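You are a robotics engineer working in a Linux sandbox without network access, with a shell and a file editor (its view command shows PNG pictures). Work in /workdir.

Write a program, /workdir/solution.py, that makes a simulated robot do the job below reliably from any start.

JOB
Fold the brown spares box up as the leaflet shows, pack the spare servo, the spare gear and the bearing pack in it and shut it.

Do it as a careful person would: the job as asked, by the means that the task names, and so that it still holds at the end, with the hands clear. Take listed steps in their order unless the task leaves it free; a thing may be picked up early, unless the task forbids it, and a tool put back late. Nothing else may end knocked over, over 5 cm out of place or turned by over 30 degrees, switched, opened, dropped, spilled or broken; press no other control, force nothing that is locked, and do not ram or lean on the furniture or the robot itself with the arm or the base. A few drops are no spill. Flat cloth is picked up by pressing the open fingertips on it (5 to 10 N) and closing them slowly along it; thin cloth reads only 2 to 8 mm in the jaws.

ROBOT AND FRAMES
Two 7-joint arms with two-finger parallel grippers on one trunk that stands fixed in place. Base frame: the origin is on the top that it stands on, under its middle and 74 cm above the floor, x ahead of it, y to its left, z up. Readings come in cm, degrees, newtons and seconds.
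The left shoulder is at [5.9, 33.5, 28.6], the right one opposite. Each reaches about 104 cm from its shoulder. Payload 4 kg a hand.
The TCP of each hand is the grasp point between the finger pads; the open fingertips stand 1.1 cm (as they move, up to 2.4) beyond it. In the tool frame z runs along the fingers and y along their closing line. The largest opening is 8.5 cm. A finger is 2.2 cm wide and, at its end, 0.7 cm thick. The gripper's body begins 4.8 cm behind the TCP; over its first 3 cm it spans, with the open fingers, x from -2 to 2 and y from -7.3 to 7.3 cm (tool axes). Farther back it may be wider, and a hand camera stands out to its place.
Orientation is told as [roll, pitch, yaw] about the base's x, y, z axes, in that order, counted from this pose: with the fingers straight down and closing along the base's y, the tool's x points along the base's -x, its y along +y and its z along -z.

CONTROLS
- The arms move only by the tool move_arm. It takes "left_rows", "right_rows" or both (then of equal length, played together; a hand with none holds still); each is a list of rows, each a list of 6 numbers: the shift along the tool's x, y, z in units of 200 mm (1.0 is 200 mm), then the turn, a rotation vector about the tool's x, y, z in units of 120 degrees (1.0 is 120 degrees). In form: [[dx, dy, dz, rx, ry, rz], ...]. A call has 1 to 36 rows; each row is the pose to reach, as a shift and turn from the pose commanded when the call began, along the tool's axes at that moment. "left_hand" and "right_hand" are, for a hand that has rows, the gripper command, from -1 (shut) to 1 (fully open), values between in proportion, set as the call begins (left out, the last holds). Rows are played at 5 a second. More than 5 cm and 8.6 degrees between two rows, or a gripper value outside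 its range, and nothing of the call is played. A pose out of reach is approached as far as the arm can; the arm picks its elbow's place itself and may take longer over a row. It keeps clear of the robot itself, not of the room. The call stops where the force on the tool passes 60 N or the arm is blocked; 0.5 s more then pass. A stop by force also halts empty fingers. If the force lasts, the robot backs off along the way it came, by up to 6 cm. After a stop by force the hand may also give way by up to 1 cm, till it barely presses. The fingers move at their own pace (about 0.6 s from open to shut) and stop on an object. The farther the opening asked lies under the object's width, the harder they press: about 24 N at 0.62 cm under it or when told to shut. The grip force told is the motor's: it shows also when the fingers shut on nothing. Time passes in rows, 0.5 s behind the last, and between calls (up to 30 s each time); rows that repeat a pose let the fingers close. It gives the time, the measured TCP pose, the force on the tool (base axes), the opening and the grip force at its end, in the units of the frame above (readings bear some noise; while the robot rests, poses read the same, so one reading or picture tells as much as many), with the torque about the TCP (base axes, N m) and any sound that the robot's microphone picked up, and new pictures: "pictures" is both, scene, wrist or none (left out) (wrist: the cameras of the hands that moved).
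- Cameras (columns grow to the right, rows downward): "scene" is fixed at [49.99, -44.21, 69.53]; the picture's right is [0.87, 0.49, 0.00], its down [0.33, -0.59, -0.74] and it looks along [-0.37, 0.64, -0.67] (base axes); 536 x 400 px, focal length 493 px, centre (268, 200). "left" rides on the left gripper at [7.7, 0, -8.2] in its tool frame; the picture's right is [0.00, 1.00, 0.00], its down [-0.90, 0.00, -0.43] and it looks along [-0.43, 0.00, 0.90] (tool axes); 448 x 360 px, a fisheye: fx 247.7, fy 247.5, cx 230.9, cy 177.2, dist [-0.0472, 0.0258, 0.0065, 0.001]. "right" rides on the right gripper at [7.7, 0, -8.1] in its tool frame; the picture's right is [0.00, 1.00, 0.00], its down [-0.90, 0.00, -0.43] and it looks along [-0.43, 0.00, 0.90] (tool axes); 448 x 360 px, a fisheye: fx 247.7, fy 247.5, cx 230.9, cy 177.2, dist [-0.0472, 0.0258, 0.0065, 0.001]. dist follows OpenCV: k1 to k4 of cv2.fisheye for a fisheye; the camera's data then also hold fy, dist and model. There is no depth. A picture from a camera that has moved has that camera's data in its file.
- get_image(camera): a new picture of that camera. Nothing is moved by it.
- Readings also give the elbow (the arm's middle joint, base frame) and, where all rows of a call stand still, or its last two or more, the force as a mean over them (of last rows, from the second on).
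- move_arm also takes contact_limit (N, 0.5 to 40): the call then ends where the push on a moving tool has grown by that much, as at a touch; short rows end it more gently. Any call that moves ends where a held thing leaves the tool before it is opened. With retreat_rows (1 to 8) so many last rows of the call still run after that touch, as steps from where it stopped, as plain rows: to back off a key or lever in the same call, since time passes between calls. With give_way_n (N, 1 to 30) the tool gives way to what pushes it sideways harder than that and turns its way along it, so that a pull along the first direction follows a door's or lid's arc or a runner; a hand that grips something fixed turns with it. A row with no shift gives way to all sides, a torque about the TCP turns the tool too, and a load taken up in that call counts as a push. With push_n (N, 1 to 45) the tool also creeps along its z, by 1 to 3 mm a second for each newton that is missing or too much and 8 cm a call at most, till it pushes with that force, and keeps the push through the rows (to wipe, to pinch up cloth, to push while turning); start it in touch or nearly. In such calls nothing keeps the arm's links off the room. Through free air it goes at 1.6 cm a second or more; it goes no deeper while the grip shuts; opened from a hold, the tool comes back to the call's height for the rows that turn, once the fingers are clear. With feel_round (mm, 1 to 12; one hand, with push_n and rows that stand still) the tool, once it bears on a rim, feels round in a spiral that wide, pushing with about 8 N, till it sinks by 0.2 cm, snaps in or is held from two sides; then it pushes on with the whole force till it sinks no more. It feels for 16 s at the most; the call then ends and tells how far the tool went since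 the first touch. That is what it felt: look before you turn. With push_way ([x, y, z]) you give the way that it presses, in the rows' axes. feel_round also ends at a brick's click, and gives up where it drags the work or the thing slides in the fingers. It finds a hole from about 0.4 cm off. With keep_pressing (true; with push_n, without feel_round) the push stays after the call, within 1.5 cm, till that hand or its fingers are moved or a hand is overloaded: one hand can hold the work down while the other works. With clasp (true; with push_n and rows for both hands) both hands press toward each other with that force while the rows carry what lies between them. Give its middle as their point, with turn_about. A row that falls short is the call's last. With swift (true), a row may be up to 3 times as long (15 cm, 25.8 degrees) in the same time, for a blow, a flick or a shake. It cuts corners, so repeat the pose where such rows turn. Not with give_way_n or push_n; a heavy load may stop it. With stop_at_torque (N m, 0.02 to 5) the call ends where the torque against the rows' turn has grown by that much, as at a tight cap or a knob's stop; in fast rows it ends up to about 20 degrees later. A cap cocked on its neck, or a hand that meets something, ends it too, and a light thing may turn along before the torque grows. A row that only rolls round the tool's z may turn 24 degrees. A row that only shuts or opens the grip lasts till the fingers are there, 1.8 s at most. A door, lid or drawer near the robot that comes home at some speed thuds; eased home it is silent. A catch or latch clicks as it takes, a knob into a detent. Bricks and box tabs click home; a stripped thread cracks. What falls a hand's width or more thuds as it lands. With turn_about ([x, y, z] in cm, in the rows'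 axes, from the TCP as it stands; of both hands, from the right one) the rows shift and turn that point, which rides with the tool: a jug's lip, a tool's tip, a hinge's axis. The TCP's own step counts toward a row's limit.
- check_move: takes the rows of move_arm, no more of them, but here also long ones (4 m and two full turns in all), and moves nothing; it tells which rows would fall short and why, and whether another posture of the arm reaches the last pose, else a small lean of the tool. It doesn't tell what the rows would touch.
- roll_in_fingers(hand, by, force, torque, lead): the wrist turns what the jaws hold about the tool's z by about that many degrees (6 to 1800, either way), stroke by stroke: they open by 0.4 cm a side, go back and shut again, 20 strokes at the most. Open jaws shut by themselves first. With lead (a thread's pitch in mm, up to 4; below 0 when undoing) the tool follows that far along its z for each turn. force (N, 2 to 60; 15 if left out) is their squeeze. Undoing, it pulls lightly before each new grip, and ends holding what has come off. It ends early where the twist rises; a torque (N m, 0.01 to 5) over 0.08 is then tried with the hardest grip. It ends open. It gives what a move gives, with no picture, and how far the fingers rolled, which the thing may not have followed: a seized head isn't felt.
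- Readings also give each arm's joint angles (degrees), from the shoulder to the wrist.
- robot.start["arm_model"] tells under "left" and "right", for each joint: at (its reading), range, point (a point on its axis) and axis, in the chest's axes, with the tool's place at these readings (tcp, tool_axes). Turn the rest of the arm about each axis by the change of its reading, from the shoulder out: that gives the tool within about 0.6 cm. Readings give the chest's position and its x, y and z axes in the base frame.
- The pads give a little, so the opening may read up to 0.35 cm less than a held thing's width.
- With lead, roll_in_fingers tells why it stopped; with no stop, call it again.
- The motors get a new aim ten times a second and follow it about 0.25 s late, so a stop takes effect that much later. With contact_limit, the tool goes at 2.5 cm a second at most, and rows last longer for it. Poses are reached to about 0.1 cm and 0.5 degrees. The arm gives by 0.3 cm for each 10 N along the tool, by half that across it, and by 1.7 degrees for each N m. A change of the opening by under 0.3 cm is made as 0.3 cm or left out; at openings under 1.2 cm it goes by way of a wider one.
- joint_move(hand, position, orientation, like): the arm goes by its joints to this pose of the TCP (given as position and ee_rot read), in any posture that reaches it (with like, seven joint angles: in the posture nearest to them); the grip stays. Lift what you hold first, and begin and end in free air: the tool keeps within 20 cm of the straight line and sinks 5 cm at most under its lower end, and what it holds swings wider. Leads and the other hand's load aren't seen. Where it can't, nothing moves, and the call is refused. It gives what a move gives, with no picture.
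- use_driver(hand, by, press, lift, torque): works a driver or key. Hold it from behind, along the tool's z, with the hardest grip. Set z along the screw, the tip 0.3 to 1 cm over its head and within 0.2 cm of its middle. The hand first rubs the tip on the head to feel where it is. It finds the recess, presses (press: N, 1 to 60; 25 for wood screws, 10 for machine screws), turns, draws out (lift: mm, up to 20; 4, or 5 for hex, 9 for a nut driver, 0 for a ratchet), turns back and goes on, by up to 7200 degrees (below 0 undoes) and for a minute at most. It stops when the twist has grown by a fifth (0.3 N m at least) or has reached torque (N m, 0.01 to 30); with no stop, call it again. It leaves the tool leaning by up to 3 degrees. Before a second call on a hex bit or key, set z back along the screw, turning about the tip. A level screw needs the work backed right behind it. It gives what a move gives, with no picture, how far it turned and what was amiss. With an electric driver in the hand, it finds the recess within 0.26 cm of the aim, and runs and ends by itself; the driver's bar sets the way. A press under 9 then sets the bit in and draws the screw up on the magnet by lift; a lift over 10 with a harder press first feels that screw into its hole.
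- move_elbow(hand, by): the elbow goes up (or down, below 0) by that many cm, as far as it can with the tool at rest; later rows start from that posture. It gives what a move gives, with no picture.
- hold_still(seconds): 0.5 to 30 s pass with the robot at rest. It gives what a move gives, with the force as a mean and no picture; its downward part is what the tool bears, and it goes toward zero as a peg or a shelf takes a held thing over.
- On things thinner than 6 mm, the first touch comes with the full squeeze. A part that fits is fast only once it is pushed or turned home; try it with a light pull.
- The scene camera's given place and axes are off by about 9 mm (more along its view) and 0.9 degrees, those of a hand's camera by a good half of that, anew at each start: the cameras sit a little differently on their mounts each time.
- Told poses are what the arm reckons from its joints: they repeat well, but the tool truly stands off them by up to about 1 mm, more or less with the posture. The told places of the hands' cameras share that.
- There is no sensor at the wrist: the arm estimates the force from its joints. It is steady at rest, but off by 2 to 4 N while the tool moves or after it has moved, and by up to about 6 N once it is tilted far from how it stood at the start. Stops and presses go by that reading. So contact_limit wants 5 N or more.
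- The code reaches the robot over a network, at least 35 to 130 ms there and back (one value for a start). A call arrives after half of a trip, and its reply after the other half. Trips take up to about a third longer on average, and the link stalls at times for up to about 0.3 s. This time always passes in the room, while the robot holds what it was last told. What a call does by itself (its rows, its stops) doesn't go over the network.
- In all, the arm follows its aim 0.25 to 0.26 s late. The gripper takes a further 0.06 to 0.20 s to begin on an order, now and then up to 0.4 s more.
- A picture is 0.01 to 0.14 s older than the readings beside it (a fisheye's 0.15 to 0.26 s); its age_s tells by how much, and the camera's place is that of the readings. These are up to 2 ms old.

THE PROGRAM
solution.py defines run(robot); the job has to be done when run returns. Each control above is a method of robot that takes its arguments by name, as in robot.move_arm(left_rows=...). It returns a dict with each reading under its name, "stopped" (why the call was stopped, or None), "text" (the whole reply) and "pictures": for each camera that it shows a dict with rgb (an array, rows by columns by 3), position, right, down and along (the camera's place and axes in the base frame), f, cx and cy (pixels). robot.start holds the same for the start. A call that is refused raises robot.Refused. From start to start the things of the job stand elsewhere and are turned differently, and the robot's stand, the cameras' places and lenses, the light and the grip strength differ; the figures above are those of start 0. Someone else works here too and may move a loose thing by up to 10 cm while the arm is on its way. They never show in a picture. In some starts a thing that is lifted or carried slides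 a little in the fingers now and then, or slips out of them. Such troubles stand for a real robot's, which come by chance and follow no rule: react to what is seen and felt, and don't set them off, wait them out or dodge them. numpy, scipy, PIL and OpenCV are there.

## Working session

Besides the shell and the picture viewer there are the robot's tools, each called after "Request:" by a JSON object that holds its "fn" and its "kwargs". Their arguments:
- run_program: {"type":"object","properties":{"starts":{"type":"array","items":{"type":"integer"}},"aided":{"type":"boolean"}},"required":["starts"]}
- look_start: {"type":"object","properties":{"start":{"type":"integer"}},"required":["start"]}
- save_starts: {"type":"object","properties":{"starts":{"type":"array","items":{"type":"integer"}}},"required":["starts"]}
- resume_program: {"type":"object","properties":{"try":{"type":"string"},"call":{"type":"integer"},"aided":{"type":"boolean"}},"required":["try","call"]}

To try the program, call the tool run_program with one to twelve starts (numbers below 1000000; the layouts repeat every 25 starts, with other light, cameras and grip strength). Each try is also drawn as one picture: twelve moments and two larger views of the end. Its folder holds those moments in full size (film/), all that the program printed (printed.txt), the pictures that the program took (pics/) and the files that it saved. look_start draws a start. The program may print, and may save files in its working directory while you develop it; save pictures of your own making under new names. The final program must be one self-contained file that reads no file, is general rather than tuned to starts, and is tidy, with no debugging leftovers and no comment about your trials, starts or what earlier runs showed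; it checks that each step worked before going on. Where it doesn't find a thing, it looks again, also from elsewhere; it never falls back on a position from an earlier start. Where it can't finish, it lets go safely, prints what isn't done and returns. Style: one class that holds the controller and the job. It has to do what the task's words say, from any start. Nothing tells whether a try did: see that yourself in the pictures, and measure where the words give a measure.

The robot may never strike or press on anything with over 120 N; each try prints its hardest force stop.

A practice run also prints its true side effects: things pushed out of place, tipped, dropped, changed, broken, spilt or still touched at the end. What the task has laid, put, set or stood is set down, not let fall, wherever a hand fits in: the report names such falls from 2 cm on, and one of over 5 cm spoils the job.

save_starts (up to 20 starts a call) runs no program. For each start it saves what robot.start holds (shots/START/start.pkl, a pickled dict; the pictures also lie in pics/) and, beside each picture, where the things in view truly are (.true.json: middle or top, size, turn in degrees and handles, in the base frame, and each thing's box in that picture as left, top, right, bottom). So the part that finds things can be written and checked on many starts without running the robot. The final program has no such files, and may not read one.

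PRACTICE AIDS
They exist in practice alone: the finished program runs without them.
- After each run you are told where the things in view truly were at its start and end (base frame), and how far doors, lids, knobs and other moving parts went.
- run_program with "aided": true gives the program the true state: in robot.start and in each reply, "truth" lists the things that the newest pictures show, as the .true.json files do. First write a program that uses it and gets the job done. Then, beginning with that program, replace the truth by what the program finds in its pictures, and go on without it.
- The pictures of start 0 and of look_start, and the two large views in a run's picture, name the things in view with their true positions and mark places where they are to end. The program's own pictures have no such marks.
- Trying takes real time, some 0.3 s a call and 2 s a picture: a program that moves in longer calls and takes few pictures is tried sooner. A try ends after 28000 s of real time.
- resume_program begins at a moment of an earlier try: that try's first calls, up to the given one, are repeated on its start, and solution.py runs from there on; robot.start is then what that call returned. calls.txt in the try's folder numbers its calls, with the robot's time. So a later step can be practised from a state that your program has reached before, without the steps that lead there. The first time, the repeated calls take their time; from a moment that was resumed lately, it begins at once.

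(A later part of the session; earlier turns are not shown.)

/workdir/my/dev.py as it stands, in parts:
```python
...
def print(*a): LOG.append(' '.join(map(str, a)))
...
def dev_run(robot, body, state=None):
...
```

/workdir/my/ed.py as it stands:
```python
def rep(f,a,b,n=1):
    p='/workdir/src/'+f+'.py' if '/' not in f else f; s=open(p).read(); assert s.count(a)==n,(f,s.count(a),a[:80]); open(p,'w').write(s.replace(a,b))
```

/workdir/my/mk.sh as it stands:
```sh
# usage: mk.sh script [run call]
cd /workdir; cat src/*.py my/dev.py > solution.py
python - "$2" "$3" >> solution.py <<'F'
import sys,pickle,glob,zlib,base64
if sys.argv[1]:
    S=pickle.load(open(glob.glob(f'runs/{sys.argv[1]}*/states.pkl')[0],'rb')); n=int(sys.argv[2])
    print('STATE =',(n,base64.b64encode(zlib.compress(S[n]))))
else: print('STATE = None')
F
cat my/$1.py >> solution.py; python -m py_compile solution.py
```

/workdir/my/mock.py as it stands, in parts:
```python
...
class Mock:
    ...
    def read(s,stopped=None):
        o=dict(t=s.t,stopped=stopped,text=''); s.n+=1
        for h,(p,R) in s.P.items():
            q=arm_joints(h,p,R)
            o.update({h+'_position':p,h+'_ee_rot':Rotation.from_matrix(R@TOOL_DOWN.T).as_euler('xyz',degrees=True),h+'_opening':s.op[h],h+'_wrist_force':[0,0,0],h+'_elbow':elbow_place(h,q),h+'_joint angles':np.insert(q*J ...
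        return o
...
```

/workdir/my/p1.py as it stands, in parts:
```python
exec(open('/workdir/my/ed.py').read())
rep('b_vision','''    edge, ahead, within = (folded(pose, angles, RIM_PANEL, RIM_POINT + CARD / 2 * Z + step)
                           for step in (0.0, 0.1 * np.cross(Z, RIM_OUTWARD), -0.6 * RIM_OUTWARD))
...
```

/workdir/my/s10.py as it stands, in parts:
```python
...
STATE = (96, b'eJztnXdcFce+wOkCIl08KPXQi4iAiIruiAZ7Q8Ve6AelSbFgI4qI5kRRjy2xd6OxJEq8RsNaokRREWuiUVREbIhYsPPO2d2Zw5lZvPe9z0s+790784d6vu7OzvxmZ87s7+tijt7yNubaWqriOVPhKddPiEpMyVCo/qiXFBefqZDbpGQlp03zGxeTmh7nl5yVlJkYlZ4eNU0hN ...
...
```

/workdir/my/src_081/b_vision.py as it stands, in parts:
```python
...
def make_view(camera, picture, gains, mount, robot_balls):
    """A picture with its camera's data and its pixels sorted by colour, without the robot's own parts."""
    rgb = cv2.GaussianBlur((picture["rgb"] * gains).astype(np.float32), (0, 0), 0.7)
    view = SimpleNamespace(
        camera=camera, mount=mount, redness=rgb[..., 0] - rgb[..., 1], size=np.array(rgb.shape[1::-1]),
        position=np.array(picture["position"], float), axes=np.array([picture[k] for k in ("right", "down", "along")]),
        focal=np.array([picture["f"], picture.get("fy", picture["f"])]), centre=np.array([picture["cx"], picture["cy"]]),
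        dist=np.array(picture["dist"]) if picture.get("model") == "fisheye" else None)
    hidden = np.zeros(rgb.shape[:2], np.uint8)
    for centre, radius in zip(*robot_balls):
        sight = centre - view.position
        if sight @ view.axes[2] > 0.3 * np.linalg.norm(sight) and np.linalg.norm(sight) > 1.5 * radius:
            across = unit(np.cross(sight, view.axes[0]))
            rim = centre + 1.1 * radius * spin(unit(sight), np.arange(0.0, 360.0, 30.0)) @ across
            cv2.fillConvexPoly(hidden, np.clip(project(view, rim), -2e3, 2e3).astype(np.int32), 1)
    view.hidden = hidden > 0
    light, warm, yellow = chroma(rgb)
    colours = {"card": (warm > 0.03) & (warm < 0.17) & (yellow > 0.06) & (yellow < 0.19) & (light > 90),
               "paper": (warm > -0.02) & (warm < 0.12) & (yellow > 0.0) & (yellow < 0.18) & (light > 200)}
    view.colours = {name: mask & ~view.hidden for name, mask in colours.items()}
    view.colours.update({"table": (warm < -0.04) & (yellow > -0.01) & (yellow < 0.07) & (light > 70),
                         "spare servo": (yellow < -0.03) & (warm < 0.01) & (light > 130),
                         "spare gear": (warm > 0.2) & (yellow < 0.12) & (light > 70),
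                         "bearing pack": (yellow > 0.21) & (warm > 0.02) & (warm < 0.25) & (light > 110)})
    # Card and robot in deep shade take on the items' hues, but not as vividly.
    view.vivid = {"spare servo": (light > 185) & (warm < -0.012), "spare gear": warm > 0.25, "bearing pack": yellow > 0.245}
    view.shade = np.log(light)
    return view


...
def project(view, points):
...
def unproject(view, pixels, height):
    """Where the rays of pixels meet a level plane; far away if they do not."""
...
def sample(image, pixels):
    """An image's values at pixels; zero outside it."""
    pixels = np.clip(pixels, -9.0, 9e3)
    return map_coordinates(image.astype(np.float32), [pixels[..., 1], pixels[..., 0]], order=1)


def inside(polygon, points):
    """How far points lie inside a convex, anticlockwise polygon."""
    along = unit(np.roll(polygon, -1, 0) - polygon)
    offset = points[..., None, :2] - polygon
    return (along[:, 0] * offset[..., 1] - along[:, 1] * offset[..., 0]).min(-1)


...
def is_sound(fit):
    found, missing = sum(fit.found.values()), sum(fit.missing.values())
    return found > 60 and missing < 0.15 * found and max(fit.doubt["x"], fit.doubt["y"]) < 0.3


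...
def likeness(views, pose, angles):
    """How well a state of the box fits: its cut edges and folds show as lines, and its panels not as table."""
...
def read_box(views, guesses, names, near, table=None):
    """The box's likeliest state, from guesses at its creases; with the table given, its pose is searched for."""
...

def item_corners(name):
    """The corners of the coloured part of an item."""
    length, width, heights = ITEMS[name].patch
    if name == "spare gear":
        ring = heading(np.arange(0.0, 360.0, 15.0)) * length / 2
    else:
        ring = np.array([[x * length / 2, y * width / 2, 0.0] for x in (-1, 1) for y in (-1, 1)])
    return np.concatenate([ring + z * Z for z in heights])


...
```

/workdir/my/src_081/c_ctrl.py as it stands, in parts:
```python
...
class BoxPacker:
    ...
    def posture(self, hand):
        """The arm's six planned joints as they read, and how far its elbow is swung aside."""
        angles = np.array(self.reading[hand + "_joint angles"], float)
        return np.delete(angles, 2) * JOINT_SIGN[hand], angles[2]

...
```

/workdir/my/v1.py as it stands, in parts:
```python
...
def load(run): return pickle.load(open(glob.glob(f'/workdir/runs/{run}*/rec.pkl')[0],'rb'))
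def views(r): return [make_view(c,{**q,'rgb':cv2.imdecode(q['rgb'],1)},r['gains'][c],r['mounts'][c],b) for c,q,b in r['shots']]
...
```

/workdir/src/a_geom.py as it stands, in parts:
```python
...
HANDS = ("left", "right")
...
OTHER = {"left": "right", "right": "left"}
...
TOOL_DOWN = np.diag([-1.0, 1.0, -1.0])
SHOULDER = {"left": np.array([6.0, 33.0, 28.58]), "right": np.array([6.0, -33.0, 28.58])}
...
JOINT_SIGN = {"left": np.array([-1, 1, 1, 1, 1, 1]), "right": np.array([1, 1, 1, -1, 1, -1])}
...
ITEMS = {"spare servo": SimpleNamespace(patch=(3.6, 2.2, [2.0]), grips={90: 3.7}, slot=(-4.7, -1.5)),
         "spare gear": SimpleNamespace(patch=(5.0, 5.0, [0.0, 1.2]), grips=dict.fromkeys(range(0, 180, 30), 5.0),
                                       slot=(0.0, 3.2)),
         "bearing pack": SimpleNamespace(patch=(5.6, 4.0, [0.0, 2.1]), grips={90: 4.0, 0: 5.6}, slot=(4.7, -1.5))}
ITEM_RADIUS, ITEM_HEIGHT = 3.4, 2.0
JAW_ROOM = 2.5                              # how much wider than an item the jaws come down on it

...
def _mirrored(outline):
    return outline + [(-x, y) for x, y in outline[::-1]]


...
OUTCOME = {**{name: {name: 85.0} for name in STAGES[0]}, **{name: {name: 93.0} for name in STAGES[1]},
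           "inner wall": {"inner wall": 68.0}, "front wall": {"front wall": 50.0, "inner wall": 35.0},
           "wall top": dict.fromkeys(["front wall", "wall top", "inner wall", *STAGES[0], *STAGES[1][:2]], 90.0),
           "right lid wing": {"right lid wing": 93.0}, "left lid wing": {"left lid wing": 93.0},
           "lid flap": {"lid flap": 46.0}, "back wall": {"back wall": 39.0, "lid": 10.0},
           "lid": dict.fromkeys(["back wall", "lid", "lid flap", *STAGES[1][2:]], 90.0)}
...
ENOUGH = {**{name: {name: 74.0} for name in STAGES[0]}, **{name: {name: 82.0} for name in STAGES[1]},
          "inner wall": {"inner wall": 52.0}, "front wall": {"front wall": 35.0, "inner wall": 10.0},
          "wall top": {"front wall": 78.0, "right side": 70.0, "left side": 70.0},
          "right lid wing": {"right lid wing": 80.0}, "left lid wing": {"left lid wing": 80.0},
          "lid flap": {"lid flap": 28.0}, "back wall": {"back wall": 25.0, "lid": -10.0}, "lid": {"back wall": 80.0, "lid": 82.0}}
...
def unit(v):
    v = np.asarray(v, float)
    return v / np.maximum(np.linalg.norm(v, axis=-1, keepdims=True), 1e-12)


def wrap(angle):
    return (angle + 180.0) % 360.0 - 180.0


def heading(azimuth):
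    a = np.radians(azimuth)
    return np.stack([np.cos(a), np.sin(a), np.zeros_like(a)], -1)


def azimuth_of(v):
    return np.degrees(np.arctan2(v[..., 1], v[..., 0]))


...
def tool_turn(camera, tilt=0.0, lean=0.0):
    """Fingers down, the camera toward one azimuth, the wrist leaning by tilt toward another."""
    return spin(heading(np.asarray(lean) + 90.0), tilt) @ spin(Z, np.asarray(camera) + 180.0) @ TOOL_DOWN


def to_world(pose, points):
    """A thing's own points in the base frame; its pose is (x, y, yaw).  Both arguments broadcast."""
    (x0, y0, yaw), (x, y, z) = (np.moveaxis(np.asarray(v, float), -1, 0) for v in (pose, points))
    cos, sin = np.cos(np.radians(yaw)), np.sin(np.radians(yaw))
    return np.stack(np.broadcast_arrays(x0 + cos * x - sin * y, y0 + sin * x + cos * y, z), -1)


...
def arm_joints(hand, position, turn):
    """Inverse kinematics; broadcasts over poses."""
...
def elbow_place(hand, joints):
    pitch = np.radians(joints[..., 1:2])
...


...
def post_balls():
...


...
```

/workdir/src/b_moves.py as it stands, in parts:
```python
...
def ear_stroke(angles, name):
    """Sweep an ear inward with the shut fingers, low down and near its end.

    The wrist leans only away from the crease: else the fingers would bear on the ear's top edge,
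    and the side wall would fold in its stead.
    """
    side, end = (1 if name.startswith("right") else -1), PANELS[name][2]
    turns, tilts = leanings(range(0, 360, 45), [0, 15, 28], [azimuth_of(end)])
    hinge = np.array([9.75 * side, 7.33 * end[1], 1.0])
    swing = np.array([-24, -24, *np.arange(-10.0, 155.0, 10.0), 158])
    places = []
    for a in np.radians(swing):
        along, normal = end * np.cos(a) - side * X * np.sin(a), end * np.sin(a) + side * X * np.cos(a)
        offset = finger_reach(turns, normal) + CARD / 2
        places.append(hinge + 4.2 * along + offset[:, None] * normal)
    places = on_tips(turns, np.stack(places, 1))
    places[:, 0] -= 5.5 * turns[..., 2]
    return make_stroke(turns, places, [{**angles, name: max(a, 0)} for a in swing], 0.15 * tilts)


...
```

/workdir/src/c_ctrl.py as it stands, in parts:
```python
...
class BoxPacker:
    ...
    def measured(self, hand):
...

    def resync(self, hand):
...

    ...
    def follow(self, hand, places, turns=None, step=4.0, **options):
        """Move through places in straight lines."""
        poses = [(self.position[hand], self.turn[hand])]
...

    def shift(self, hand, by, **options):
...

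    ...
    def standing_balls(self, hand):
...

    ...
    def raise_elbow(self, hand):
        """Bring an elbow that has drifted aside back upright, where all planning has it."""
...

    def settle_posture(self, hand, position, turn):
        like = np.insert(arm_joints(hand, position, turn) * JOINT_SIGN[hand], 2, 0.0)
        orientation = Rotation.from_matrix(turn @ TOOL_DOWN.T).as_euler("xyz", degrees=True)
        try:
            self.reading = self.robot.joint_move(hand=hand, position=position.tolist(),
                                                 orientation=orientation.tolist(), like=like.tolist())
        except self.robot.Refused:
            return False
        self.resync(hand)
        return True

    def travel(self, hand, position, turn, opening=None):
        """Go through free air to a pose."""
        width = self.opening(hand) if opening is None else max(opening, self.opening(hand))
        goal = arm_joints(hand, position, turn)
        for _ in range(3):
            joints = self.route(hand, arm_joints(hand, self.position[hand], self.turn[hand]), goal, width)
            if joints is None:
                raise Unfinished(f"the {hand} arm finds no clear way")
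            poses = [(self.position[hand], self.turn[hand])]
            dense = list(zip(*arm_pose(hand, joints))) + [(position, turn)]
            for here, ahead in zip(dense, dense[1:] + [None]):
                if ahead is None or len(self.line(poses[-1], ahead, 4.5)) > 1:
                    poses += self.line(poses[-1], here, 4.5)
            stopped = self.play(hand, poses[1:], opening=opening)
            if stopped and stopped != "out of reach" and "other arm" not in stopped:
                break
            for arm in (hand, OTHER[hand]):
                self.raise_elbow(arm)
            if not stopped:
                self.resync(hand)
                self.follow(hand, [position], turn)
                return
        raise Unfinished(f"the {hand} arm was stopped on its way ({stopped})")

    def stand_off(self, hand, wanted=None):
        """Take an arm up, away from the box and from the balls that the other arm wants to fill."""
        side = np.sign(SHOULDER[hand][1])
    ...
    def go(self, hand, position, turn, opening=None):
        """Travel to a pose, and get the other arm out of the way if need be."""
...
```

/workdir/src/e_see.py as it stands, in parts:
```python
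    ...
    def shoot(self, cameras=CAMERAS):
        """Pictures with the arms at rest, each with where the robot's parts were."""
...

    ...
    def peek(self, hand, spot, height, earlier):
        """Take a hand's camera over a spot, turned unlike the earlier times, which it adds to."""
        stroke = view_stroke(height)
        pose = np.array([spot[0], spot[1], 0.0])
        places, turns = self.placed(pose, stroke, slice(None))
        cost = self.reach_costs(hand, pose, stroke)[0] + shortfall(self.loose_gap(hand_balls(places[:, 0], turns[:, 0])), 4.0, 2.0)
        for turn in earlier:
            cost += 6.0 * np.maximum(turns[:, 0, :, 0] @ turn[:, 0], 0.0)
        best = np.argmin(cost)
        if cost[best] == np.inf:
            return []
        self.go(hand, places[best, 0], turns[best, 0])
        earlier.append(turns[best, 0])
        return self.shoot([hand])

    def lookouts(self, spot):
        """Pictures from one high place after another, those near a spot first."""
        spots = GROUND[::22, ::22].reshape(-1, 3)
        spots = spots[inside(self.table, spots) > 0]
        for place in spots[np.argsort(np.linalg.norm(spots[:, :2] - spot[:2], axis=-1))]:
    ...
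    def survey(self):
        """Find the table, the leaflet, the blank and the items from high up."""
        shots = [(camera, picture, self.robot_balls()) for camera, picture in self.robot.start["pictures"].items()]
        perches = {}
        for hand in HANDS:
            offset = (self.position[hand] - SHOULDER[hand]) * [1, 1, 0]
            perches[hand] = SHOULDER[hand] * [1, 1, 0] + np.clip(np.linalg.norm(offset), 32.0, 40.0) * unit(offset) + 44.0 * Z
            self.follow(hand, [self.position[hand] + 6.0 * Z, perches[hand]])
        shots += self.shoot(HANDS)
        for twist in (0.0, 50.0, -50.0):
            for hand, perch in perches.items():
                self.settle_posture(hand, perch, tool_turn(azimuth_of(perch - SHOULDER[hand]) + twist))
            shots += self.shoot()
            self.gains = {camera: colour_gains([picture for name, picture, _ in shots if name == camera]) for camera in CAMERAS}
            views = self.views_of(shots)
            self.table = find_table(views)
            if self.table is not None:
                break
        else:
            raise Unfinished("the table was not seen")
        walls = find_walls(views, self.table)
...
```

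```bash
cd /workdir && cat my/x5.py my/x7.py; cat > my/y1.py <<'E'
def body(s):
    for h in HANDS:
        p, R = s.measured(h); B = s.standing_balls(h); P = post_balls()
        g = cdist(B[0], P[0]) - B[1][:, None] - P[1]; g[-4:, :] = 99; i, j = np.unravel_index(np.argmin(g), g.shape)
        _print(h, p, 'z', R[:, 2].round(2).tolist(), 'x', R[:, 0].round(2).tolist(), 'j', s.reading[h + '_joint angles'], 'model', arm_joints(h, p, R), 'elbow', s.reading[h + '_elbow'], elbow_place(h, arm_joints(h, p, R)), 'post gap', g.min().round(1), i, B[0][i], P[0][j])
    s.robot.get_image(camera='scene')
def run(robot): dev_run(robot, body, STATE)
E
sh my/mk.sh y1 089_start44 310; sed -n 305,318p runs/089_start44/calls.txt; grep -n "^==" runs/089_start44/log.txt; grep -n "^==" runs/089_start43/log.txt;  sed -n 1,60p runs/089_start44/log.txt | cut -c1-200 | tail -32 | head -22
```

```text
def body(b): print(b.fold_next(0))
def run(robot): dev_run(robot, body, STATE)
_ga = Spy.__getattr__
def ga(s, k):
    g = _ga(s, k)
    def h(**a):
        o = g(**a)
        if k in ('move_arm', 'move_elbow', 'joint_move'):
            print(s.n, k, [x[:5] for x in a if 'rows' in x], np.array(o['left_joint angles']).round().tolist(), np.array(o['right_joint angles']).round().tolist(), gapinfo(o)[:28])
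            if k == 'move_elbow': print(o['text'][:200])
        return o
    return h
Spy.__getattr__ = ga
def _eng(old, s):
    r = old(s)
    for hand in HANDS:
        s.reading = s.robot.move_elbow(hand=hand, by=15.0)
    return r
wrapm('engage', _eng)
def body(b): print(b.fold_next(0))
def run(robot): dev_run(robot, body, STATE)
305 564.3 s move_arm
306 565.3 s move_arm
307 566.3 s hold_still
308 566.4 s get_image
309 566.5 s get_image
310 566.5 s get_image
311 571.6 s move_arm
312 572.6 s move_elbow
313 573.3 s move_arm
314 574.1 s move_arm
315 575.0 s move_elbow
316 575.8 s move_arm
317 576.6 s move_elbow
318 577.4 s move_arm
6:== 130 right side t=239
11:== 168 left side t=307
17:== 215 right front ear t=390
25:== 266 right back ear t=503
33:== 310 left front ear t=566
6:== 134 left side t=254
12:== 174 left side t=326
18:== 208 left side t=388
23:== 238 left side t=440
27:== 268 right side t=492
32:== 307 left back ear t=556
38:== 335 left front ear t=603
  hold [-0.0, 0.03] [-2.4  3.8 37.7] 
  edge True -0.11 lag 0.83 z -0.02 F 12.7 4.7 
  NOTE look took 13 calls
  look 215 [28.9  2.7 -4. ] err [0.07, 0.08, 0.29]  {'rbe': (0, -39), 'lfe': (0, -28), 'ls': (93, 91), 'lbe': (0, -28)}
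== 215 right front ear t=390
  NOTE look took 17 calls
  by right x 0.7 0.7 0.0 z 0.0 0.0 -1.0 hold 4.0 10.8 3.0 z -0.0 -0.3 -0.9
  hold [-0.01, -0.01] [-4.   1.1 37.6] 
    243 STOP stopped in row 9 (right hand): the force on the tool passed its limit at 68 N (the readings are from after the stop); the commanded pose is now the me
    245 STOP stopped in row 3 (right hand): the force on the tool passed its limit at 60 N (the readings are from after the stop); the commanded pose is now the me
  NOTE look took 17 calls
  look 266 [ 26.8   5.4 -13. ] err [0.04, 0.06, -0.42]  {'rbe': (0, -39), 'lfe': (0, -27), 'lbe': (0, -28)}
== 266 right back ear t=503
  tow 283 [ 27.   5. -13.] -> [28.8  2.7 -3.8] goal [29.  3. -4.]
  NOTE look took 11 calls
  by left x 1.0 -0.0 0.0 z -0.0 -0.3 -1.0 hold -4.6 -2.4 2.9 z 0.2 -0.2 -0.9
    303 SHORT right hand out of reach, approached as far as the arm can: row 19 (row 19: the arm would meet the robot's body; short by 2.1 cm and 6.0 degrees)
    304 SHORT right hand out of reach, approached as far as the arm can: row 1 (row 1: the arm would meet the robot's body; short by 3.0 cm and 0.0 degrees)
  hold NOTE none [ 1.2  2.  -0.9] 
  look 310 [28.7  2.6 -4. ] err [-0.21, -0.05, 0.79]  {'rfe': (96, -39), 'rbe': (90, -39), 'lfe': (0, -27)}
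== 310 left front ear t=566
    314 SHORT right hand out of reach, approached as far as the arm can: row 1 (row 1: the arm would meet the robot's body; short by 0.4 cm and 2.0 degrees)
```

Request:
{"fn": "resume_program", "kwargs": {"try": "089_start44", "call": 316, "aided": true}}

```text
start 44: the program ran to its end; ended at 581 s after 1 calls; force stops 2, the hardest at 68 N; side effects: none; picture: runs/090_start44/film.png
truly, at the start (base frame, cm): brown spares box middle [12.1, 14.6, 0.2], turned -4.0 degrees; spare servo middle [23.1, -25.3, 1.0], turned -91.0 degrees; brown spares box inside top [12.1, 14.8, 0.3], turned -4.0 degrees; spare gear middle [16.0, -18.2, 1.0], turned 5.0 degrees; bearing pack middle [30.1, 54.3, 1.1], turned -180.0 degrees; brown spares box right front ear middle [23.5, 3.6, 0.2], turned to -0.0 degrees (shut 90.0, open 0.0); brown spares box right side middle [24.1, 13.8, 0.2], turned to 0.0 degrees (shut 90.0, open 0.0); brown spares box right back ear middle [24.8, 23.8, 0.2], turned to 0.0 degrees (shut 90.0, open 0.0); brown spares box front wall middle [11.5, 4.5, 0.2], turned to -0.0 degrees (shut 90.0, open 0.0); brown spares box wall top middle [11.3, 1.8, 0.2], turned to -0.0 degrees (shut 90.0, open 0.0); brown spares box inner wall middle [11.1, -0.9, 0.2], turned to 0.0 degrees (shut 90.0, open 0.0); brown spares box back wall middle [12.7, 24.6, 0.2], turned to -0.0 degrees (shut 90.0, open 0.0); brown spares box right lid wing middle [24.4, 33.8, 0.2], turned to 0.0 degrees (shut 90.0, open 0.0); brown spares box lid flap middle [13.9, 43.3, 0.2], turned to 0.0 degrees (shut 90.0, open 0.0); brown spares box left front ear middle [-0.6, 5.1, 0.2], turned to -0.0 degrees (shut 90.0, open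 0.0)
truly, at the end (base frame, cm): brown spares box middle [28.7, 2.6, 0.2], turned -4.0 degrees; spare servo middle [1.9, -14.8, 1.0], turned -120.0 degrees; brown spares box inside top [28.7, 2.8, 0.3], turned -4.0 degrees; bearing pack middle [30.1, 54.3, 1.1], turned -180.0 degrees; brown spares box back wall middle [29.4, 12.7, 0.2], turned to -0.1 degrees (shut 90.0, open 0.0); brown spares box right back ear middle [40.7, 11.3, 2.5], turned to -39.0 degrees (shut 90.0, open 0.0); brown spares box lid middle [30.0, 22.2, 0.2], turned to 0.1 degrees (shut 90.0, open 0.0); brown spares box right side middle [38.4, 2.0, 2.6], turned to 89.7 degrees (shut 90.0, open 0.0); brown spares box right lid wing middle [41.0, 21.8, 0.2], turned to 0.1 degrees (shut 90.0, open 0.0); brown spares box left back ear middle [18.5, 13.0, 2.6], turned to -27.7 degrees (shut 90.0, open 0.0); brown spares box left side middle [19.1, 3.2, 2.6], turned to 90.3 degrees (shut 90.0, open 0.0); brown spares box left lid wing middle [19.0, 23.2, 0.2], turned to 0.1 degrees (shut 90.0, open 0.0); brown spares box front wall middle [28.1, -7.5, 0.2], turned to 0.1 degrees (shut 90.0, open 0.0); brown spares box wall top middle [27.9, -10.2, 0.2], turned to -0.0 degrees (shut 90.0, open 0.0); brown spares box left front ear middle [17.1, -6.6, 2.6], turned to -27.4 degrees (shut 90.0, open 0.0); brown spares box lid flap middle [30.6, 31.3, 0.2], turned to -0.0 degrees (shut 90.0, open 0.0)
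truly, parts that move: brown spares box right front ear turns from 90 (shut) to 0 (open) degrees: -0 at the start, -69.3 to -0 on the way, -39.3 at the end; brown spares box right side turns from 90 (shut) to 0 (open) degrees: 0 at the start, 0 to 157.9 on the way, 89.7 at the end; brown spares box right back ear turns from 90 (shut) to 0 (open) degrees: 0 at the start, -69.2 to 0.3 on the way, -39 at the end; brown spares box front wall turns from 90 (shut) to 0 (open) degrees: -0 at the start, -0 to 0.3 on the way, 0.1 at the end; brown spares box wall top turns from 90 (shut) to 0 (open) degrees: -0 at the start, -0 to -0 on the way, -0 at the end; brown spares box inner wall turns from 90 (shut) to 0 (open) degrees: 0 at the start, 0 to 0 on the way, -0 at the end; brown spares box back wall turns from 90 (shut) to 0 (open) degrees: -0 at the start, -0.1 to 0.2 on the way, -0.1 at the end; brown spares box right lid wing turns from 90 (shut) to 0 (open) degrees: 0 at the start, 0 to 0.1 on the way, 0.1 at the end
left [33.1 13.2  8.9] z [-0.02, -0.34, -0.94] x [0.54, 0.79, -0.3] j [16.0, 24.1, -3.0, 133.1, -47.1, 24.8, -32.1] model [-18.6  24.  133.1 -48.9  25.8 -30.5] elbow [22.58, 28.81, 66.99] [22.2 27.5 67. ] post gap 20.0 25 [33.8 23.6 38.1] [ 6. 33. 29.]
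right [27.1 -7.7 19.8] z [0.25, -0.17, -0.95] x [-0.91, -0.37, -0.17] j [125.6, 43.5, 96.5, 119.0, -31.4, 61.6, -175.2] model [  66.6   12.9  117.3  -21.3   55.2 -121.1] elbow [-10.09, -8.29, 58.69] [  9.7 -24.4  69.6] post gap 0.4 30 [-10.1  -8.3  58.7] [-9.   0.  58.6]
FINISHED
```

```bash
cd /workdir && cat my/v10.py; cat my/v9.py
```

```text
exec(open('/workdir/my/v1.py').read().split("if __name__")[0])
n=0
for run in sys.argv[1:]:
  for r in load(run):
    if not r['step']: continue
    V=views(r); pose,A=r['prior']; step=r['step']; names=list(ENOUGH[step]); T=r['truth'][1]; n+=1
    f=read_box(V,[{**A,**c[step]} for c in (OUTCOME,) if step in c]+[A],names,pose)
    e={sh(k):(round(f.angles[k]),round(T[k])) for k in names if k in T and abs(f.angles[k]-T[k])>5}
    if e: print(run,r['n'],step,e,is_sound(f))
print(n)
exec(open('/workdir/my/v1.py').read().split("if __name__")[0])
r=[r for r in load(sys.argv[1]) if r['n']==int(sys.argv[2])][0]; V=views(r); pose,A=r['prior']; step=r['step']; names=list(ENOUGH[step]); name=names[0]
T={**A,**r['truth'][1]}
f=read_box(V,[{**A,**OUTCOME[step]},A],names,pose); print(f.pose,r['truth'][0],{k:(round(f.angles[k]),T.get(k)) for k in names})
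for v in V: print(v.camera,[round(likeness([v],f.pose,{**f.angles,name:a})-likeness([v],f.pose,{**f.angles,name:0})) for a in range(0,121,6)])
draw(r,V,[(f.pose,f.angles)])
```

```bash
cd /workdir && cat my/v1.py | head -30; cat > my/v14.py <<'E'
exec(open('/workdir/my/v1.py').read().split("if __name__")[0])
out=[]
for run in sys.argv[1:]:
  for r in load(run):
    if not r['step']: continue
    V=views(r); pose,A=r['prior']; step=r['step']; names=list(ENOUGH[step]); T=r['truth'][1]
    f=read_box(V,[{**A,**OUTCOME[step]},A],names,pose)
    k=names[0]; least=ENOUGH[step][k]
    tr=np.arange(-44,126,2.); sc=np.array([likeness(V,f.pose,{**f.angles,k:a}) for a in tr])
    good=sc[tr>=least].max(); bad=sc[tr<least-14].max()
    out.append((step,run,r['n'],round(f.angles[k]),T.get(k),round(good-bad),int(tr[np.argmax(sc)]),is_sound(f)))
for st in ENOUGH:
    L=[o for o in out if o[0]==st]; least=list(ENOUGH[st].values())[0]
    print(st,'ok:',sorted(o[5] for o in L if o[4] is None or o[4]>=least-3),' failed:',[(o[1][-2:],o[2],o[3],round(o[4]),o[5],o[6]) for o in L if o[4] is not None and o[4]<least-3])
E
time python my/v14.py $(ls runs | grep -E "^08[159]_") 2>&1 | cut -c1-420
```

```text
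import sys,glob,pickle; sys.path.insert(0,'/workdir')
exec(''.join(open(f).read() for f in sorted(glob.glob('/workdir/src/*.py'))))
np.set_printoptions(suppress=True, linewidth=200, precision=1)
sh=lambda n:''.join(x[0] for x in n.split())
def load(run): return pickle.load(open(glob.glob(f'/workdir/runs/{run}*/rec.pkl')[0],'rb'))
def views(r): return [make_view(c,{**q,'rgb':cv2.imdecode(q['rgb'],1)},r['gains'][c],r['mounts'][c],b) for c,q,b in r['shots']]
def draw(r,V,fits,f='/workdir/my/m.png',z=1):
    out=[]
    for v,(c,q,b) in zip(V,r['shots']):
        im=cv2.imdecode(q['rgb'],1)[...,::-1].copy(); im=cv2.resize(im,None,fx=z,fy=z)
        for (pose,ang),col in zip(fits,[(0,255,0),(0,0,255),(255,0,0)]):
            for p in project(v,folded(pose,ang,RIM_PANEL,RIM_POINT)): 
                if np.abs(p).max()<2000: cv2.circle(im,tuple(int(x) for x in (p+.5)*z),1,col,-1)
        out.append(cv2.copyMakeBorder(im,0,int(400*z)-im.shape[0],0,0,0))
    cv2.imwrite(f,np.hstack(out))
if __name__=='__main__':
  for r in load(sys.argv[1]):
    if not r['outcome']: continue
    V=views(r); pose,A=r['prior']; O=r['outcome']; o=''
    for a in ({**A,**O},A):
        f=fit_box(V,pose,a,dict.fromkeys(O,12.))
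        o+=f" | {merit(f)} "+' '.join(f"{sh(k)}={f.angles[k]:.0f}~{f.doubt[k]:.0f}+{f.found[k]}-{f.missing[k]}" for k in list(O)[:3])
    print(r['n'],[round(r['truth'][1].get(k,-99)) for k in list(O)[:3]],o)
    if str(r['n']) in sys.argv[2:]: draw(r,V,[(r['truth'][0],{**A,**r['truth'][1]})])
Still running in the background as job /tmp/bash_jobs.1000/3912f0ffad63 (pid 10647).
```

```bash
cd /workdir && python - <<'E'
exec(open('/workdir/my/ed.py').read())
rep('b_moves','swing = np.array([-24, -24, *np.arange(-10.0, 155.0, 10.0), 158])','swing = np.array([-40, -40, -25, *np.arange(-10.0, 155.0, 10.0), 158])')
rep('c_ctrl','''    def settle_posture(self, hand, position, turn):
        like = np.insert(arm_joints(hand, position, turn) * JOINT_SIGN[hand], 2, 0.0)
        orientation = Rotation.from_matrix(turn @ TOOL_DOWN.T).as_euler("xyz", degrees=True)
        try:
            self.reading = self.robot.joint_move(hand=hand, position=position.tolist(),
                                                 orientation=orientation.tolist(), like=like.tolist())
        except self.robot.Refused:
            return False
        self.resync(hand)
        return True
''','''    def posture(self, hand, position, turn):
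        """The seven joint angles that planning expects at a pose."""
        return np.insert(arm_joints(hand, position, turn) * JOINT_SIGN[hand], 2, 0.0)

    def is_wound(self, hand):
        """Whether an arm has got into quite another posture than planning expects."""
        return np.abs(self.posture(hand, *self.measured(hand)) - self.reading[hand + "_joint angles"]).max() > 70.0

    def perch(self, hand):
        """A place high over the table, as seen from the shoulder in line with the hand."""
        offset = (self.position[hand] - SHOULDER[hand]) * [1, 1, 0]
        return SHOULDER[hand] * [1, 1, 0] + np.clip(np.linalg.norm(offset), 32.0, 40.0) * unit(offset) + 44.0 * Z

    def settle_posture(self, hand, twist=0.0):
        """Go by the joints to the perch, into the posture that planning expects."""
        position = self.perch(hand)
        turn = tool_turn(azimuth_of(position - SHOULDER[hand]) + twist)
        orientation = Rotation.from_matrix(turn @ TOOL_DOWN.T).as_euler("xyz", degrees=True)
        try:
            self.reading = self.robot.joint_move(hand=hand, position=position.tolist(), orientation=orientation.tolist(),
                                                 like=self.posture(hand, position, turn).tolist())
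        except self.robot.Refused:
            return
        self.resync(hand)
''')
rep('c_ctrl','''            for arm in (hand, OTHER[hand]):
                self.raise_elbow(arm)
            if not stopped:
                self.resync(hand)
                self.follow(hand, [position], turn)
                return
''','''            for arm in (hand, OTHER[hand]):
                self.raise_elbow(arm)
            if not stopped:
                self.resync(hand)
                self.follow(hand, [position], turn)
                return
            if self.is_wound(hand):
                self.shift(hand, max(25.0 - self.position[hand][2], 0.0) * Z)
                self.settle_posture(hand)
''')
rep('e_see','''        perches = {}
        for hand in HANDS:
            offset = (self.position[hand] - SHOULDER[hand]) * [1, 1, 0]
            perches[hand] = SHOULDER[hand] * [1, 1, 0] + np.clip(np.linalg.norm(offset), 32.0, 40.0) * unit(offset) + 44.0 * Z
            self.follow(hand, [self.position[hand] + 6.0 * Z, perches[hand]])
        shots += self.shoot(HANDS)
        for twist in (0.0, 50.0, -50.0):
            for hand, perch in perches.items():
                self.settle_posture(hand, perch, tool_turn(azimuth_of(perch - SHOULDER[hand]) + twist))
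''','''        for hand in HANDS:
            self.follow(hand, [self.position[hand] + 6.0 * Z, self.perch(hand)])
        shots += self.shoot(HANDS)
        for twist in (0.0, 50.0, -50.0):
            for hand in HANDS:
                self.settle_posture(hand, twist)
''')
rep('e_see','''        self.go(hand, places[best, 0], turns[best, 0])
        earlier.append(turns[best, 0])
        return self.shoot([hand])
''','''        earlier.append(turns[best, 0])
        try:
            self.go(hand, places[best, 0], turns[best, 0])
        except Unfinished:
            return []
        return self.shoot([hand])
''')
E
cat /tmp/bash_jobs.1000/3912f0ffad63/stdout | tail -20 | cut -c1-400
```

```text
def load(run): return pickle.load(open(glob.glob(f'/workdir/runs/{run}*/rec.pkl')[0],'rb'))
def views(r): return [make_view(c,{**q,'rgb':cv2.imdecode(q['rgb'],1)},r['gains'][c],r['mounts'][c],b) for c,q,b in r['shots']]
def draw(r,V,fits,f='/workdir/my/m.png',z=1):
    out=[]
    for v,(c,q,b) in zip(V,r['shots']):
        im=cv2.imdecode(q['rgb'],1)[...,::-1].copy(); im=cv2.resize(im,None,fx=z,fy=z)
        for (pose,ang),col in zip(fits,[(0,255,0),(0,0,255),(255,0,0)]):
            for p in project(v,folded(pose,ang,RIM_PANEL,RIM_POINT)): 
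                if np.abs(p).max()<2000: cv2.circle(im,tuple(int(x) for x in (p+.5)*z),1,col,-1)
        out.append(cv2.copyMakeBorder(im,0,int(400*z)-im.shape[0],0,0,0))
    cv2.imwrite(f,np.hstack(out))
if __name__=='__main__':
  for r in load(sys.argv[1]):
    if not r['outcome']: continue
    V=views(r); pose,A=r['prior']; O=r['outcome']; o=''
    for a in ({**A,**O},A):
        f=fit_box(V,pose,a,dict.fromkeys(O,12.))
        o+=f" | {merit(f)} "+' '.join(f"{sh(k)}={f.angles[k]:.0f}~{f.doubt[k]:.0f}+{f.found[k]}-{f.missing[k]}" for k in list(O)[:3])
    print(r['n'],[round(r['truth'][1].get(k,-99)) for k in list(O)[:3]],o)
    if str(r['n']) in sys.argv[2:]: draw(r,V,[(r['truth'][0],{**A,**r['truth'][1]})])
```

```bash
cd /workdir && python - <<'E'
import cv2,numpy as np
ims=[]
for f,(x,y) in (('023_right',(224,158)),('036_scene',(218,343)),('034_left',(258,268)),('035_right',(262,188)),('042_right',(148,60)),('048_right',(296,124)),('056_left',(211,243))):
    im=cv2.imread(f'runs/089_start45/pics/{f}.png'); c=im[y-45:y+45,x-45:x+45]; print(f,im[y-1:y+2,x-1:x+2].mean((0,1))[::-1].round(), im[y-40,x].astype(int)[::-1]); ims.append(cv2.resize(c,(360,360),interpolation=cv2.INTER_CUBIC))
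ims.append(ims[0]*0)
cv2.imwrite('my/m.png',np.vstack([np.hstack(ims[:4]),np.hstack(ims[4:])]))
E
```

```text
023_right [144. 146. 163.] [58 83 71]
036_scene [94. 81. 68.] [ 95 128 113]
034_left [87. 81. 79.] [113 153 140]
035_right [61. 55. 46.] [102 144 130]
042_right [104.  93.  83.] [116 109  92]
048_right [87. 76. 65.] [134 131 121]
056_left [76. 67. 57.] [126 175 157]
```

View /workdir/my/m.png

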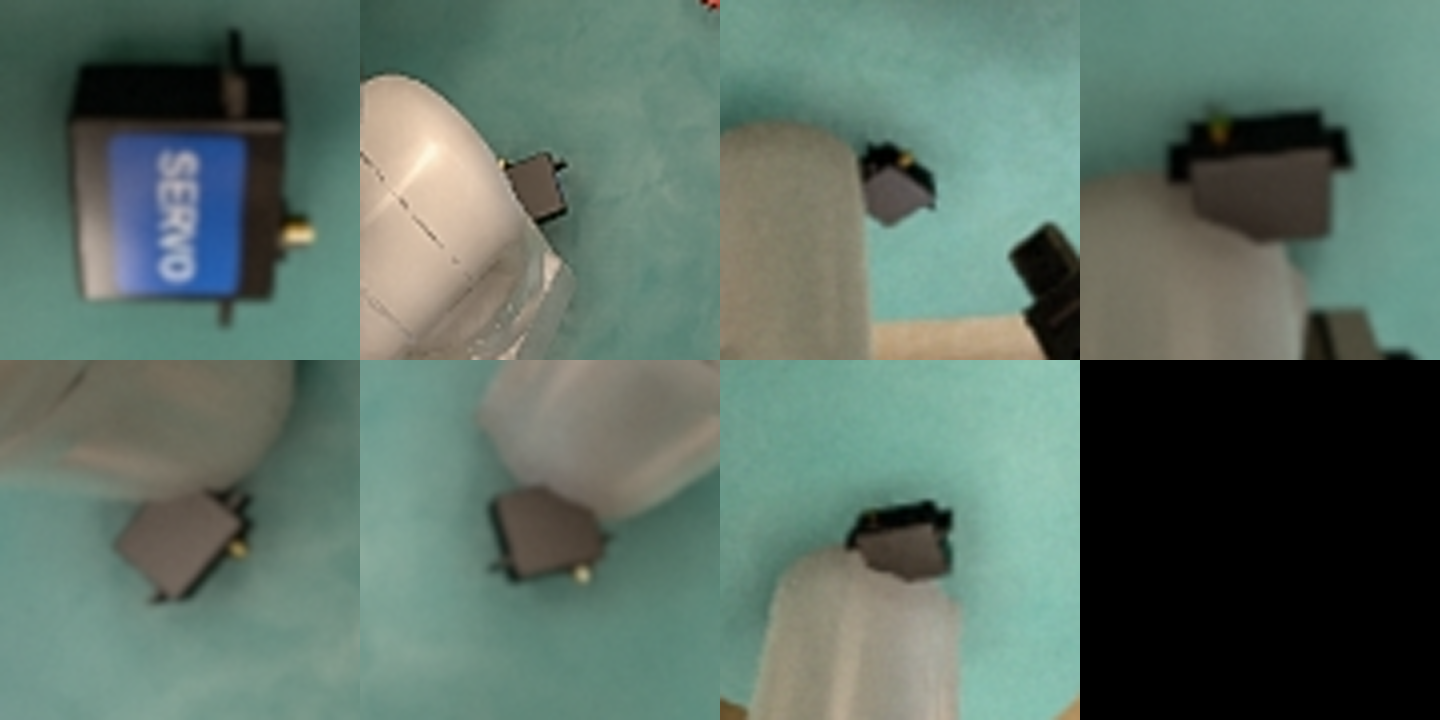

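```bash
cd /workdir && cat /tmp/bash_jobs.1000/3912f0ffad63/stdout | tail -n +31 | cut -c1-500; cat /tmp/bash_jobs.1000/3912f0ffad63/rc
```

```text
cat: /tmp/bash_jobs.1000/3912f0ffad63/rc: No such file or directory
```

```bash
cd /workdir && python - <<'E'
exec(open('/workdir/my/ed.py').read())
rep('b_vision','''                         "bearing pack": (yellow > 0.21) & (warm > 0.02) & (warm < 0.25) & (light > 110)})
''','''                         "bearing pack": (yellow > 0.21) & (warm > 0.02) & (warm < 0.25) & (light > 110),
                         "grey": ((warm > -0.025) & (yellow < 0.055) & (light < 380) | (light < 85)) & ~view.hidden})
''')
s=open('src/b_vision.py').read()
a=s.index('def item_corners(name):')
s=s[:a]+'''def item_corners(name, tumbled):
    """The corners of the coloured part of an item, or of all of a servo that has tumbled."""
    length, width, heights = ITEMS[name].patch
    if name == "spare gear":
        ring = heading(np.arange(0.0, 360.0, 15.0))[:, :2] * length / 2
    elif name == "spare servo" and tumbled:
        ring, heights = _mirrored(SERVO_OUTLINE), [0.0, ITEM_HEIGHT]
    else:
        ring = _mirrored([(length / 2, -width / 2), (length / 2, width / 2)])
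    return np.array([[x, y, z] for z in heights for x, y in ring])


def sightings(views, name, table, tumbled=False):
    """The poses in which the views show an item, each with how good it is in cm.

    An item that has tumbled may lie any way up or partly under the robot, and the servo may show no label.
    """
    directions, corners = heading(np.arange(0.0, 360.0, 15.0))[:, :2], item_corners(name, tumbled)
    footprint, height = np.ptp(corners[:, :2], axis=0).prod(), corners[:, 2].max()
    plain = tumbled and name == "spare servo"
    for view in views:
        colour = view.colours[name] | (view.colours["grey"] & plain)
        mask = cv2.morphologyEx(colour.astype(np.uint8), cv2.MORPH_CLOSE, np.ones((3, 3), np.uint8))
        shrouded = cv2.dilate(view.hidden.astype(np.uint8), np.ones((5, 5), np.uint8))
        for contour in cv2.findContours(mask, cv2.RETR_EXTERNAL, cv2.CHAIN_APPROX_NONE)[0]:
            pixels = contour[:, 0].astype(float)
            top = unproject(view, pixels, height)
            distance = np.linalg.norm(top.mean(0) - view.position)
            area = cv2.contourArea(cv2.convexHull(top[:, :2].astype(np.float32))) / footprint
            cut = pixels.min() < 1 or (pixels > view.size - 2).any() or sample(shrouded, pixels).mean() > 0.2 + 0.25 * tumbled
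            if cut or distance > 2.6 * (view.position[2] - 1.0) or not 0.4 < area < 3.0 or inside(table, top.mean(0)) < 0:
                continue
            blob = cv2.drawContours(np.zeros_like(mask), [contour], 0, 1, -1)
            if plain:
                ring = (cv2.dilate(blob, np.ones((7, 7), np.uint8)) > blob) & ~view.hidden
                if (view.colours["table"] | view.colours["card"])[ring].mean() < 0.7:
                    continue
            elif view.vivid[name][(blob > 0) & colour].mean() < 0.35:
                continue
            extent = (pixels @ directions.T).max(0)
            bounded = sample(shrouded, pixels[(pixels @ directions.T).argmax(0)]) < 0.5
            scale = view.focal[0] / distance

            def errors(values):
                beyond = (project(view, to_world(values[:3], corners)) @ directions.T).max(0) + values[3] - extent
                return np.append(np.where(bounded | (beyond < 0), 1.0, 0.1) * beyond, values[3])

            result = min((least_squares(errors, [*top.mean(0)[:2], yaw, 0.0], x_scale=[1, 1, 20, 1], max_nfev=15)
                          for yaw in range(0, 360 if plain else 180, 60)), key=lambda r: r.cost)
            misfit = np.sqrt(np.mean(result.fun ** 2))
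            if misfit < 0.7 + (0.3 if tumbled else 0.12) * scale:
                yield result.x[:3], (misfit + (1.5 if view.camera == "scene" else 0.8)) / scale / bounded.mean()
'''
open('src/b_vision.py','w').write(s)
rep('a_geom','''ITEM_RADIUS, ITEM_HEIGHT = 3.4, 2.0
''','''SERVO_OUTLINE = [(2.0, -1.85), (2.7, 0.8), (2.7, 1.05), (2.0, 1.85)]      # its right half, with the mounting tab
ITEM_RADIUS, ITEM_HEIGHT = 3.4, 2.0
''')
E
cat > my/v15.py <<'E'
exec(open('/workdir/my/v1.py').read().split("if __name__")[0])
for run in sys.argv[1:]:
  for r in load(run)[::3]:
    V=views(r); T=r['items']['spare servo']; o=''
    for tum in (False,True):
        o+=' |'
        for v in V:
            for p,d in sightings([v],'spare servo',r['table'],tum):
                o+=f" {v.camera[0]}({np.linalg.norm(p[:2]-T['centre'][:2]):.1f},{wrap(2*(p[2]-T['yaw']))/2:.0f},d{d:.2f})"
    if len(o)>4: print(run,r['n'],o)
E
python my/v15.py 085_start9 085_start12 089_start40 089_start36 2>&1 | cut -c1-200 | head -70
```

```text
085_start9 17  | r(0.3,9,d0.30) s(0.7,-21,d0.57) | r(0.2,22,d0.46) r(10.2,30,d0.37) s(0.5,-2,d0.56) s(9.8,30,d0.59)
085_start9 46  | s(0.8,-6,d0.51) | s(0.5,-4,d0.56) s(9.4,28,d0.61)
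085_start9 132  | s(1.2,-10,d0.55) | s(1.0,-2,d0.56) s(8.9,29,d0.59)
085_start9 184  | | s(8.7,32,d0.89)
085_start9 221  | s(1.2,-10,d0.55) | s(1.0,-2,d0.56) s(8.8,28,d0.59)
085_start9 263  | s(1.2,-3,d0.52) | s(1.0,-2,d0.56) s(8.9,31,d0.60)
085_start9 306  | s(1.1,-5,d0.51) | s(1.0,-2,d0.57) s(8.8,28,d0.61)
085_start9 370  | s(1.3,-5,d0.51) | s(1.0,-3,d0.56) s(8.8,28,d0.61)
085_start9 399  | s(1.2,-7,d0.50) | s(1.0,-4,d0.56) s(8.8,-86,d0.59)
085_start9 462  | s(1.1,-5,d0.51) | s(1.0,-2,d0.57) s(8.8,28,d0.61)
085_start12 44  | r(0.2,4,d0.26) s(0.5,-6,d0.52) | r(11.3,-72,d0.34) r(0.3,-5,d0.40) s(11.1,-7,d0.55) s(0.5,-5,d0.58)
085_start12 73  | s(0.5,-6,d0.51) | s(0.7,-8,d0.61)
085_start12 160  | s(0.8,-6,d0.52) | s(1.0,-5,d0.61)
085_start12 213  | s(0.8,-6,d0.52) | s(0.9,-9,d0.62)
085_start12 248  | s(0.8,-6,d0.52) | l(81.8,-88,d0.63) s(1.0,-8,d0.61)
085_start12 284  | s(0.8,-5,d0.51) | s(1.0,-5,d0.61)
085_start12 322  | s(0.8,-5,d0.52) | s(1.0,-9,d0.61)
085_start12 377  | s(0.8,-6,d0.52) | s(1.0,-9,d0.60)
085_start12 437  | s(0.8,-5,d0.52) | s(1.0,-8,d0.61)
085_start12 497  | s(0.8,-5,d0.51) | s(1.0,-9,d0.60)
085_start12 549  | s(0.8,-6,d0.52) | s(1.0,-5,d0.61)
085_start12 585  | r(0.2,1,d0.24) s(0.8,-5,d0.56) | r(0.2,2,d0.28) s(11.0,35,d0.59) s(0.8,-5,d0.64)
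089_start40 38  | r(0.3,-7,d0.32) s(0.5,-5,d0.70) | r(0.1,-7,d0.36) r(11.4,-12,d0.35) s(0.3,-6,d0.76) s(11.0,-4,d0.72)
089_start40 121  | | s(11.0,-59,d0.77)
089_start40 171  | | r(11.2,14,d0.32)
089_start40 212  | | s(10.9,-5,d0.96)
089_start40 241  | s(0.4,-5,d0.70) | s(0.3,-6,d0.76) s(11.0,-4,d0.72)
089_start40 284  | s(0.4,-3,d0.70) | s(0.3,-4,d0.76) s(11.0,-4,d0.72)
089_start40 315  | s(0.4,-5,d0.70) | s(0.3,-6,d0.76) s(11.1,-57,d0.73)
089_start40 348  | s(0.5,-2,d0.70) | s(54.0,-2,d0.93) s(0.2,0,d0.76) s(11.0,-4,d0.72)
089_start40 391  | s(0.4,-6,d0.69) | s(0.3,74,d0.75) s(11.0,-4,d0.72)
089_start40 452  | s(0.4,-5,d0.70) | s(0.3,-6,d0.76) s(11.0,-4,d0.72)
089_start40 482  | | s(0.4,12,d0.99) s(11.0,-59,d0.74)
089_start40 554  | | s(11.0,-4,d0.72)
089_start36 105  | | s(91.8,-1,d0.77)
089_start36 186  | l(0.2,4,d0.19) | l(0.1,3,d0.30)
089_start36 239  | | s(91.8,-1,d0.68)
089_start36 275  | l(0.1,2,d0.20) | l(0.1,4,d0.30)
089_start36 406  | | s(91.7,-3,d1.20)
089_start36 434  | l(0.2,2,d0.12) | l(0.3,2,d0.18) r(92.1,-6,d0.33) s(91.9,0,d0.74)
089_start36 486  | | s(91.8,-2,d0.78)
089_start36 517  | | s(91.8,-2,d0.85)
089_start36 609  | l(0.2,3,d0.38) | l(0.3,4,d0.40) s(91.8,-3,d0.78)
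```

```bash
cd /workdir && python - <<'E'
exec(open('/workdir/my/ed.py').read())
rep('b_vision','''"grey": ((warm > -0.025) & (yellow < 0.055) & (light < 380) | (light < 85)) & ~view.hidden})''','''"grey": (warm < 0.08) & ((warm > -0.025) & (yellow < 0.055) | (light < 85)) & ~view.hidden})''')
E
cat > my/v15.py <<'E'
exec(open('/workdir/my/v1.py').read().split("if __name__")[0])
for run in sys.argv[1:]:
  E=[]
  for r in load(run)[::2]:
    V=views(r); T=r['items']['spare servo']
    for v in V:
        a=list(sightings([v],'spare servo',r['table'])); b=list(sightings([v],'spare servo',r['table'],True))
        for p,d in b:
            e=np.linalg.norm(p[:2]-T['centre'][:2])
            if e>3: print('  false',run,r['n'],v.camera,p,round(d,2))
            elif v.camera!='scene': E.append(f"({e:.1f},{wrap(2*(p[2]-T['yaw']))/2:.0f},d{d:.2f})")
        if a and not b: E.append('miss'+v.camera[0])
  print(run,*E)
E
python my/v15.py 085_start9 085_start12 089_start40 089_start36 081_start5 081_start7 081_start10 081_start16 085_start6 085_start13 2>&1 | cut -c1-300 | head -50;  cat /tmp/bash_jobs.1000/3912f0ffad63/stdout | tail -n +31 | cut -c1-500
```

```text
  false 085_start9 17 right [ 22.  -60.8 301.2] 0.37
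085_start9 (0.2,22,d0.46) (2.4,-17,d0.29) misss
  false 085_start12 44 scene [ 27.6 -49.3 125.4] 0.6
  false 085_start12 121 scene [ 27.8 -49.6 124.9] 0.6
  false 085_start12 196 scene [ 27.7 -49.6 306.3] 0.6
  false 085_start12 224 scene [ 27.8 -49.6 124.9] 0.6
  false 085_start12 248 scene [ 27.7 -49.6 125.3] 0.6
  false 085_start12 268 scene [ 27.8 -49.6 124.8] 0.6
  false 085_start12 295 scene [ 27.7 -49.6 124.5] 0.6
  false 085_start12 322 scene [ 27.7 -49.6 306.1] 0.59
  false 085_start12 358 scene [ 27.7 -49.6 306.3] 0.59
  false 085_start12 389 scene [ 27.8 -49.6 124.8] 0.6
  false 085_start12 437 scene [ 27.7 -49.6 305.8] 0.59
  false 085_start12 474 scene [ 27.7 -49.6 306.3] 0.6
  false 085_start12 510 scene [ 27.7 -49.6 124.8] 0.6
  false 085_start12 549 scene [ 27.7 -49.6 124.7] 0.6
  false 085_start12 575 scene [ 27.8 -49.6 125.2] 0.6
085_start12 (0.3,-5,d0.40) (0.2,2,d0.28) (1.9,-28,d0.33)
  false 089_start40 38 right [ 24.8 -49.8 174.4] 0.35
  false 089_start40 461 right [ 24.9 -49.6 295. ] 0.31
089_start40 (0.1,-7,d0.36) (0.2,-12,d0.25) (0.2,3,d0.30)
089_start36 (0.1,3,d0.31) (0.2,-3,d0.30) (0.1,4,d0.29) (0.3,2,d0.18) (0.3,4,d0.40)
081_start5 (0.4,-6,d0.34) (1.9,17,d0.31)
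081_start7 (0.1,-0,d0.26) (0.2,-1,d0.27) (1.6,10,d0.33) misss
  false 081_start10 105 scene [ 45.9 -86.5 104. ] 1.43
  false 081_start10 330 scene [ 47.  -89.6 115.7] 2.1
  false 081_start10 364 scene [ 46.8 -89.2 115.1] 2.0
  false 081_start10 672 scene [ 32.9 -15.2 286.9] 1.37
081_start10 (0.4,-6,d0.23) (0.8,-65,d0.42) (0.1,8,d0.26) (1.6,-30,d0.37)
081_start16 (1.7,-20,d0.32) misss
  false 085_start6 336 right [ 30.1 -33.9  67.1] 0.32
085_start6 (0.6,-17,d0.29) (0.3,-0,d0.31) (1.9,11,d0.30)
  false 085_start13 163 scene [ 26.1 -29.6  -3.5] 0.59
  false 085_start13 537 right [ 26.3 -29.9 247.6] 0.31
085_start13 misss missr misss (0.1,4,d0.23)
```

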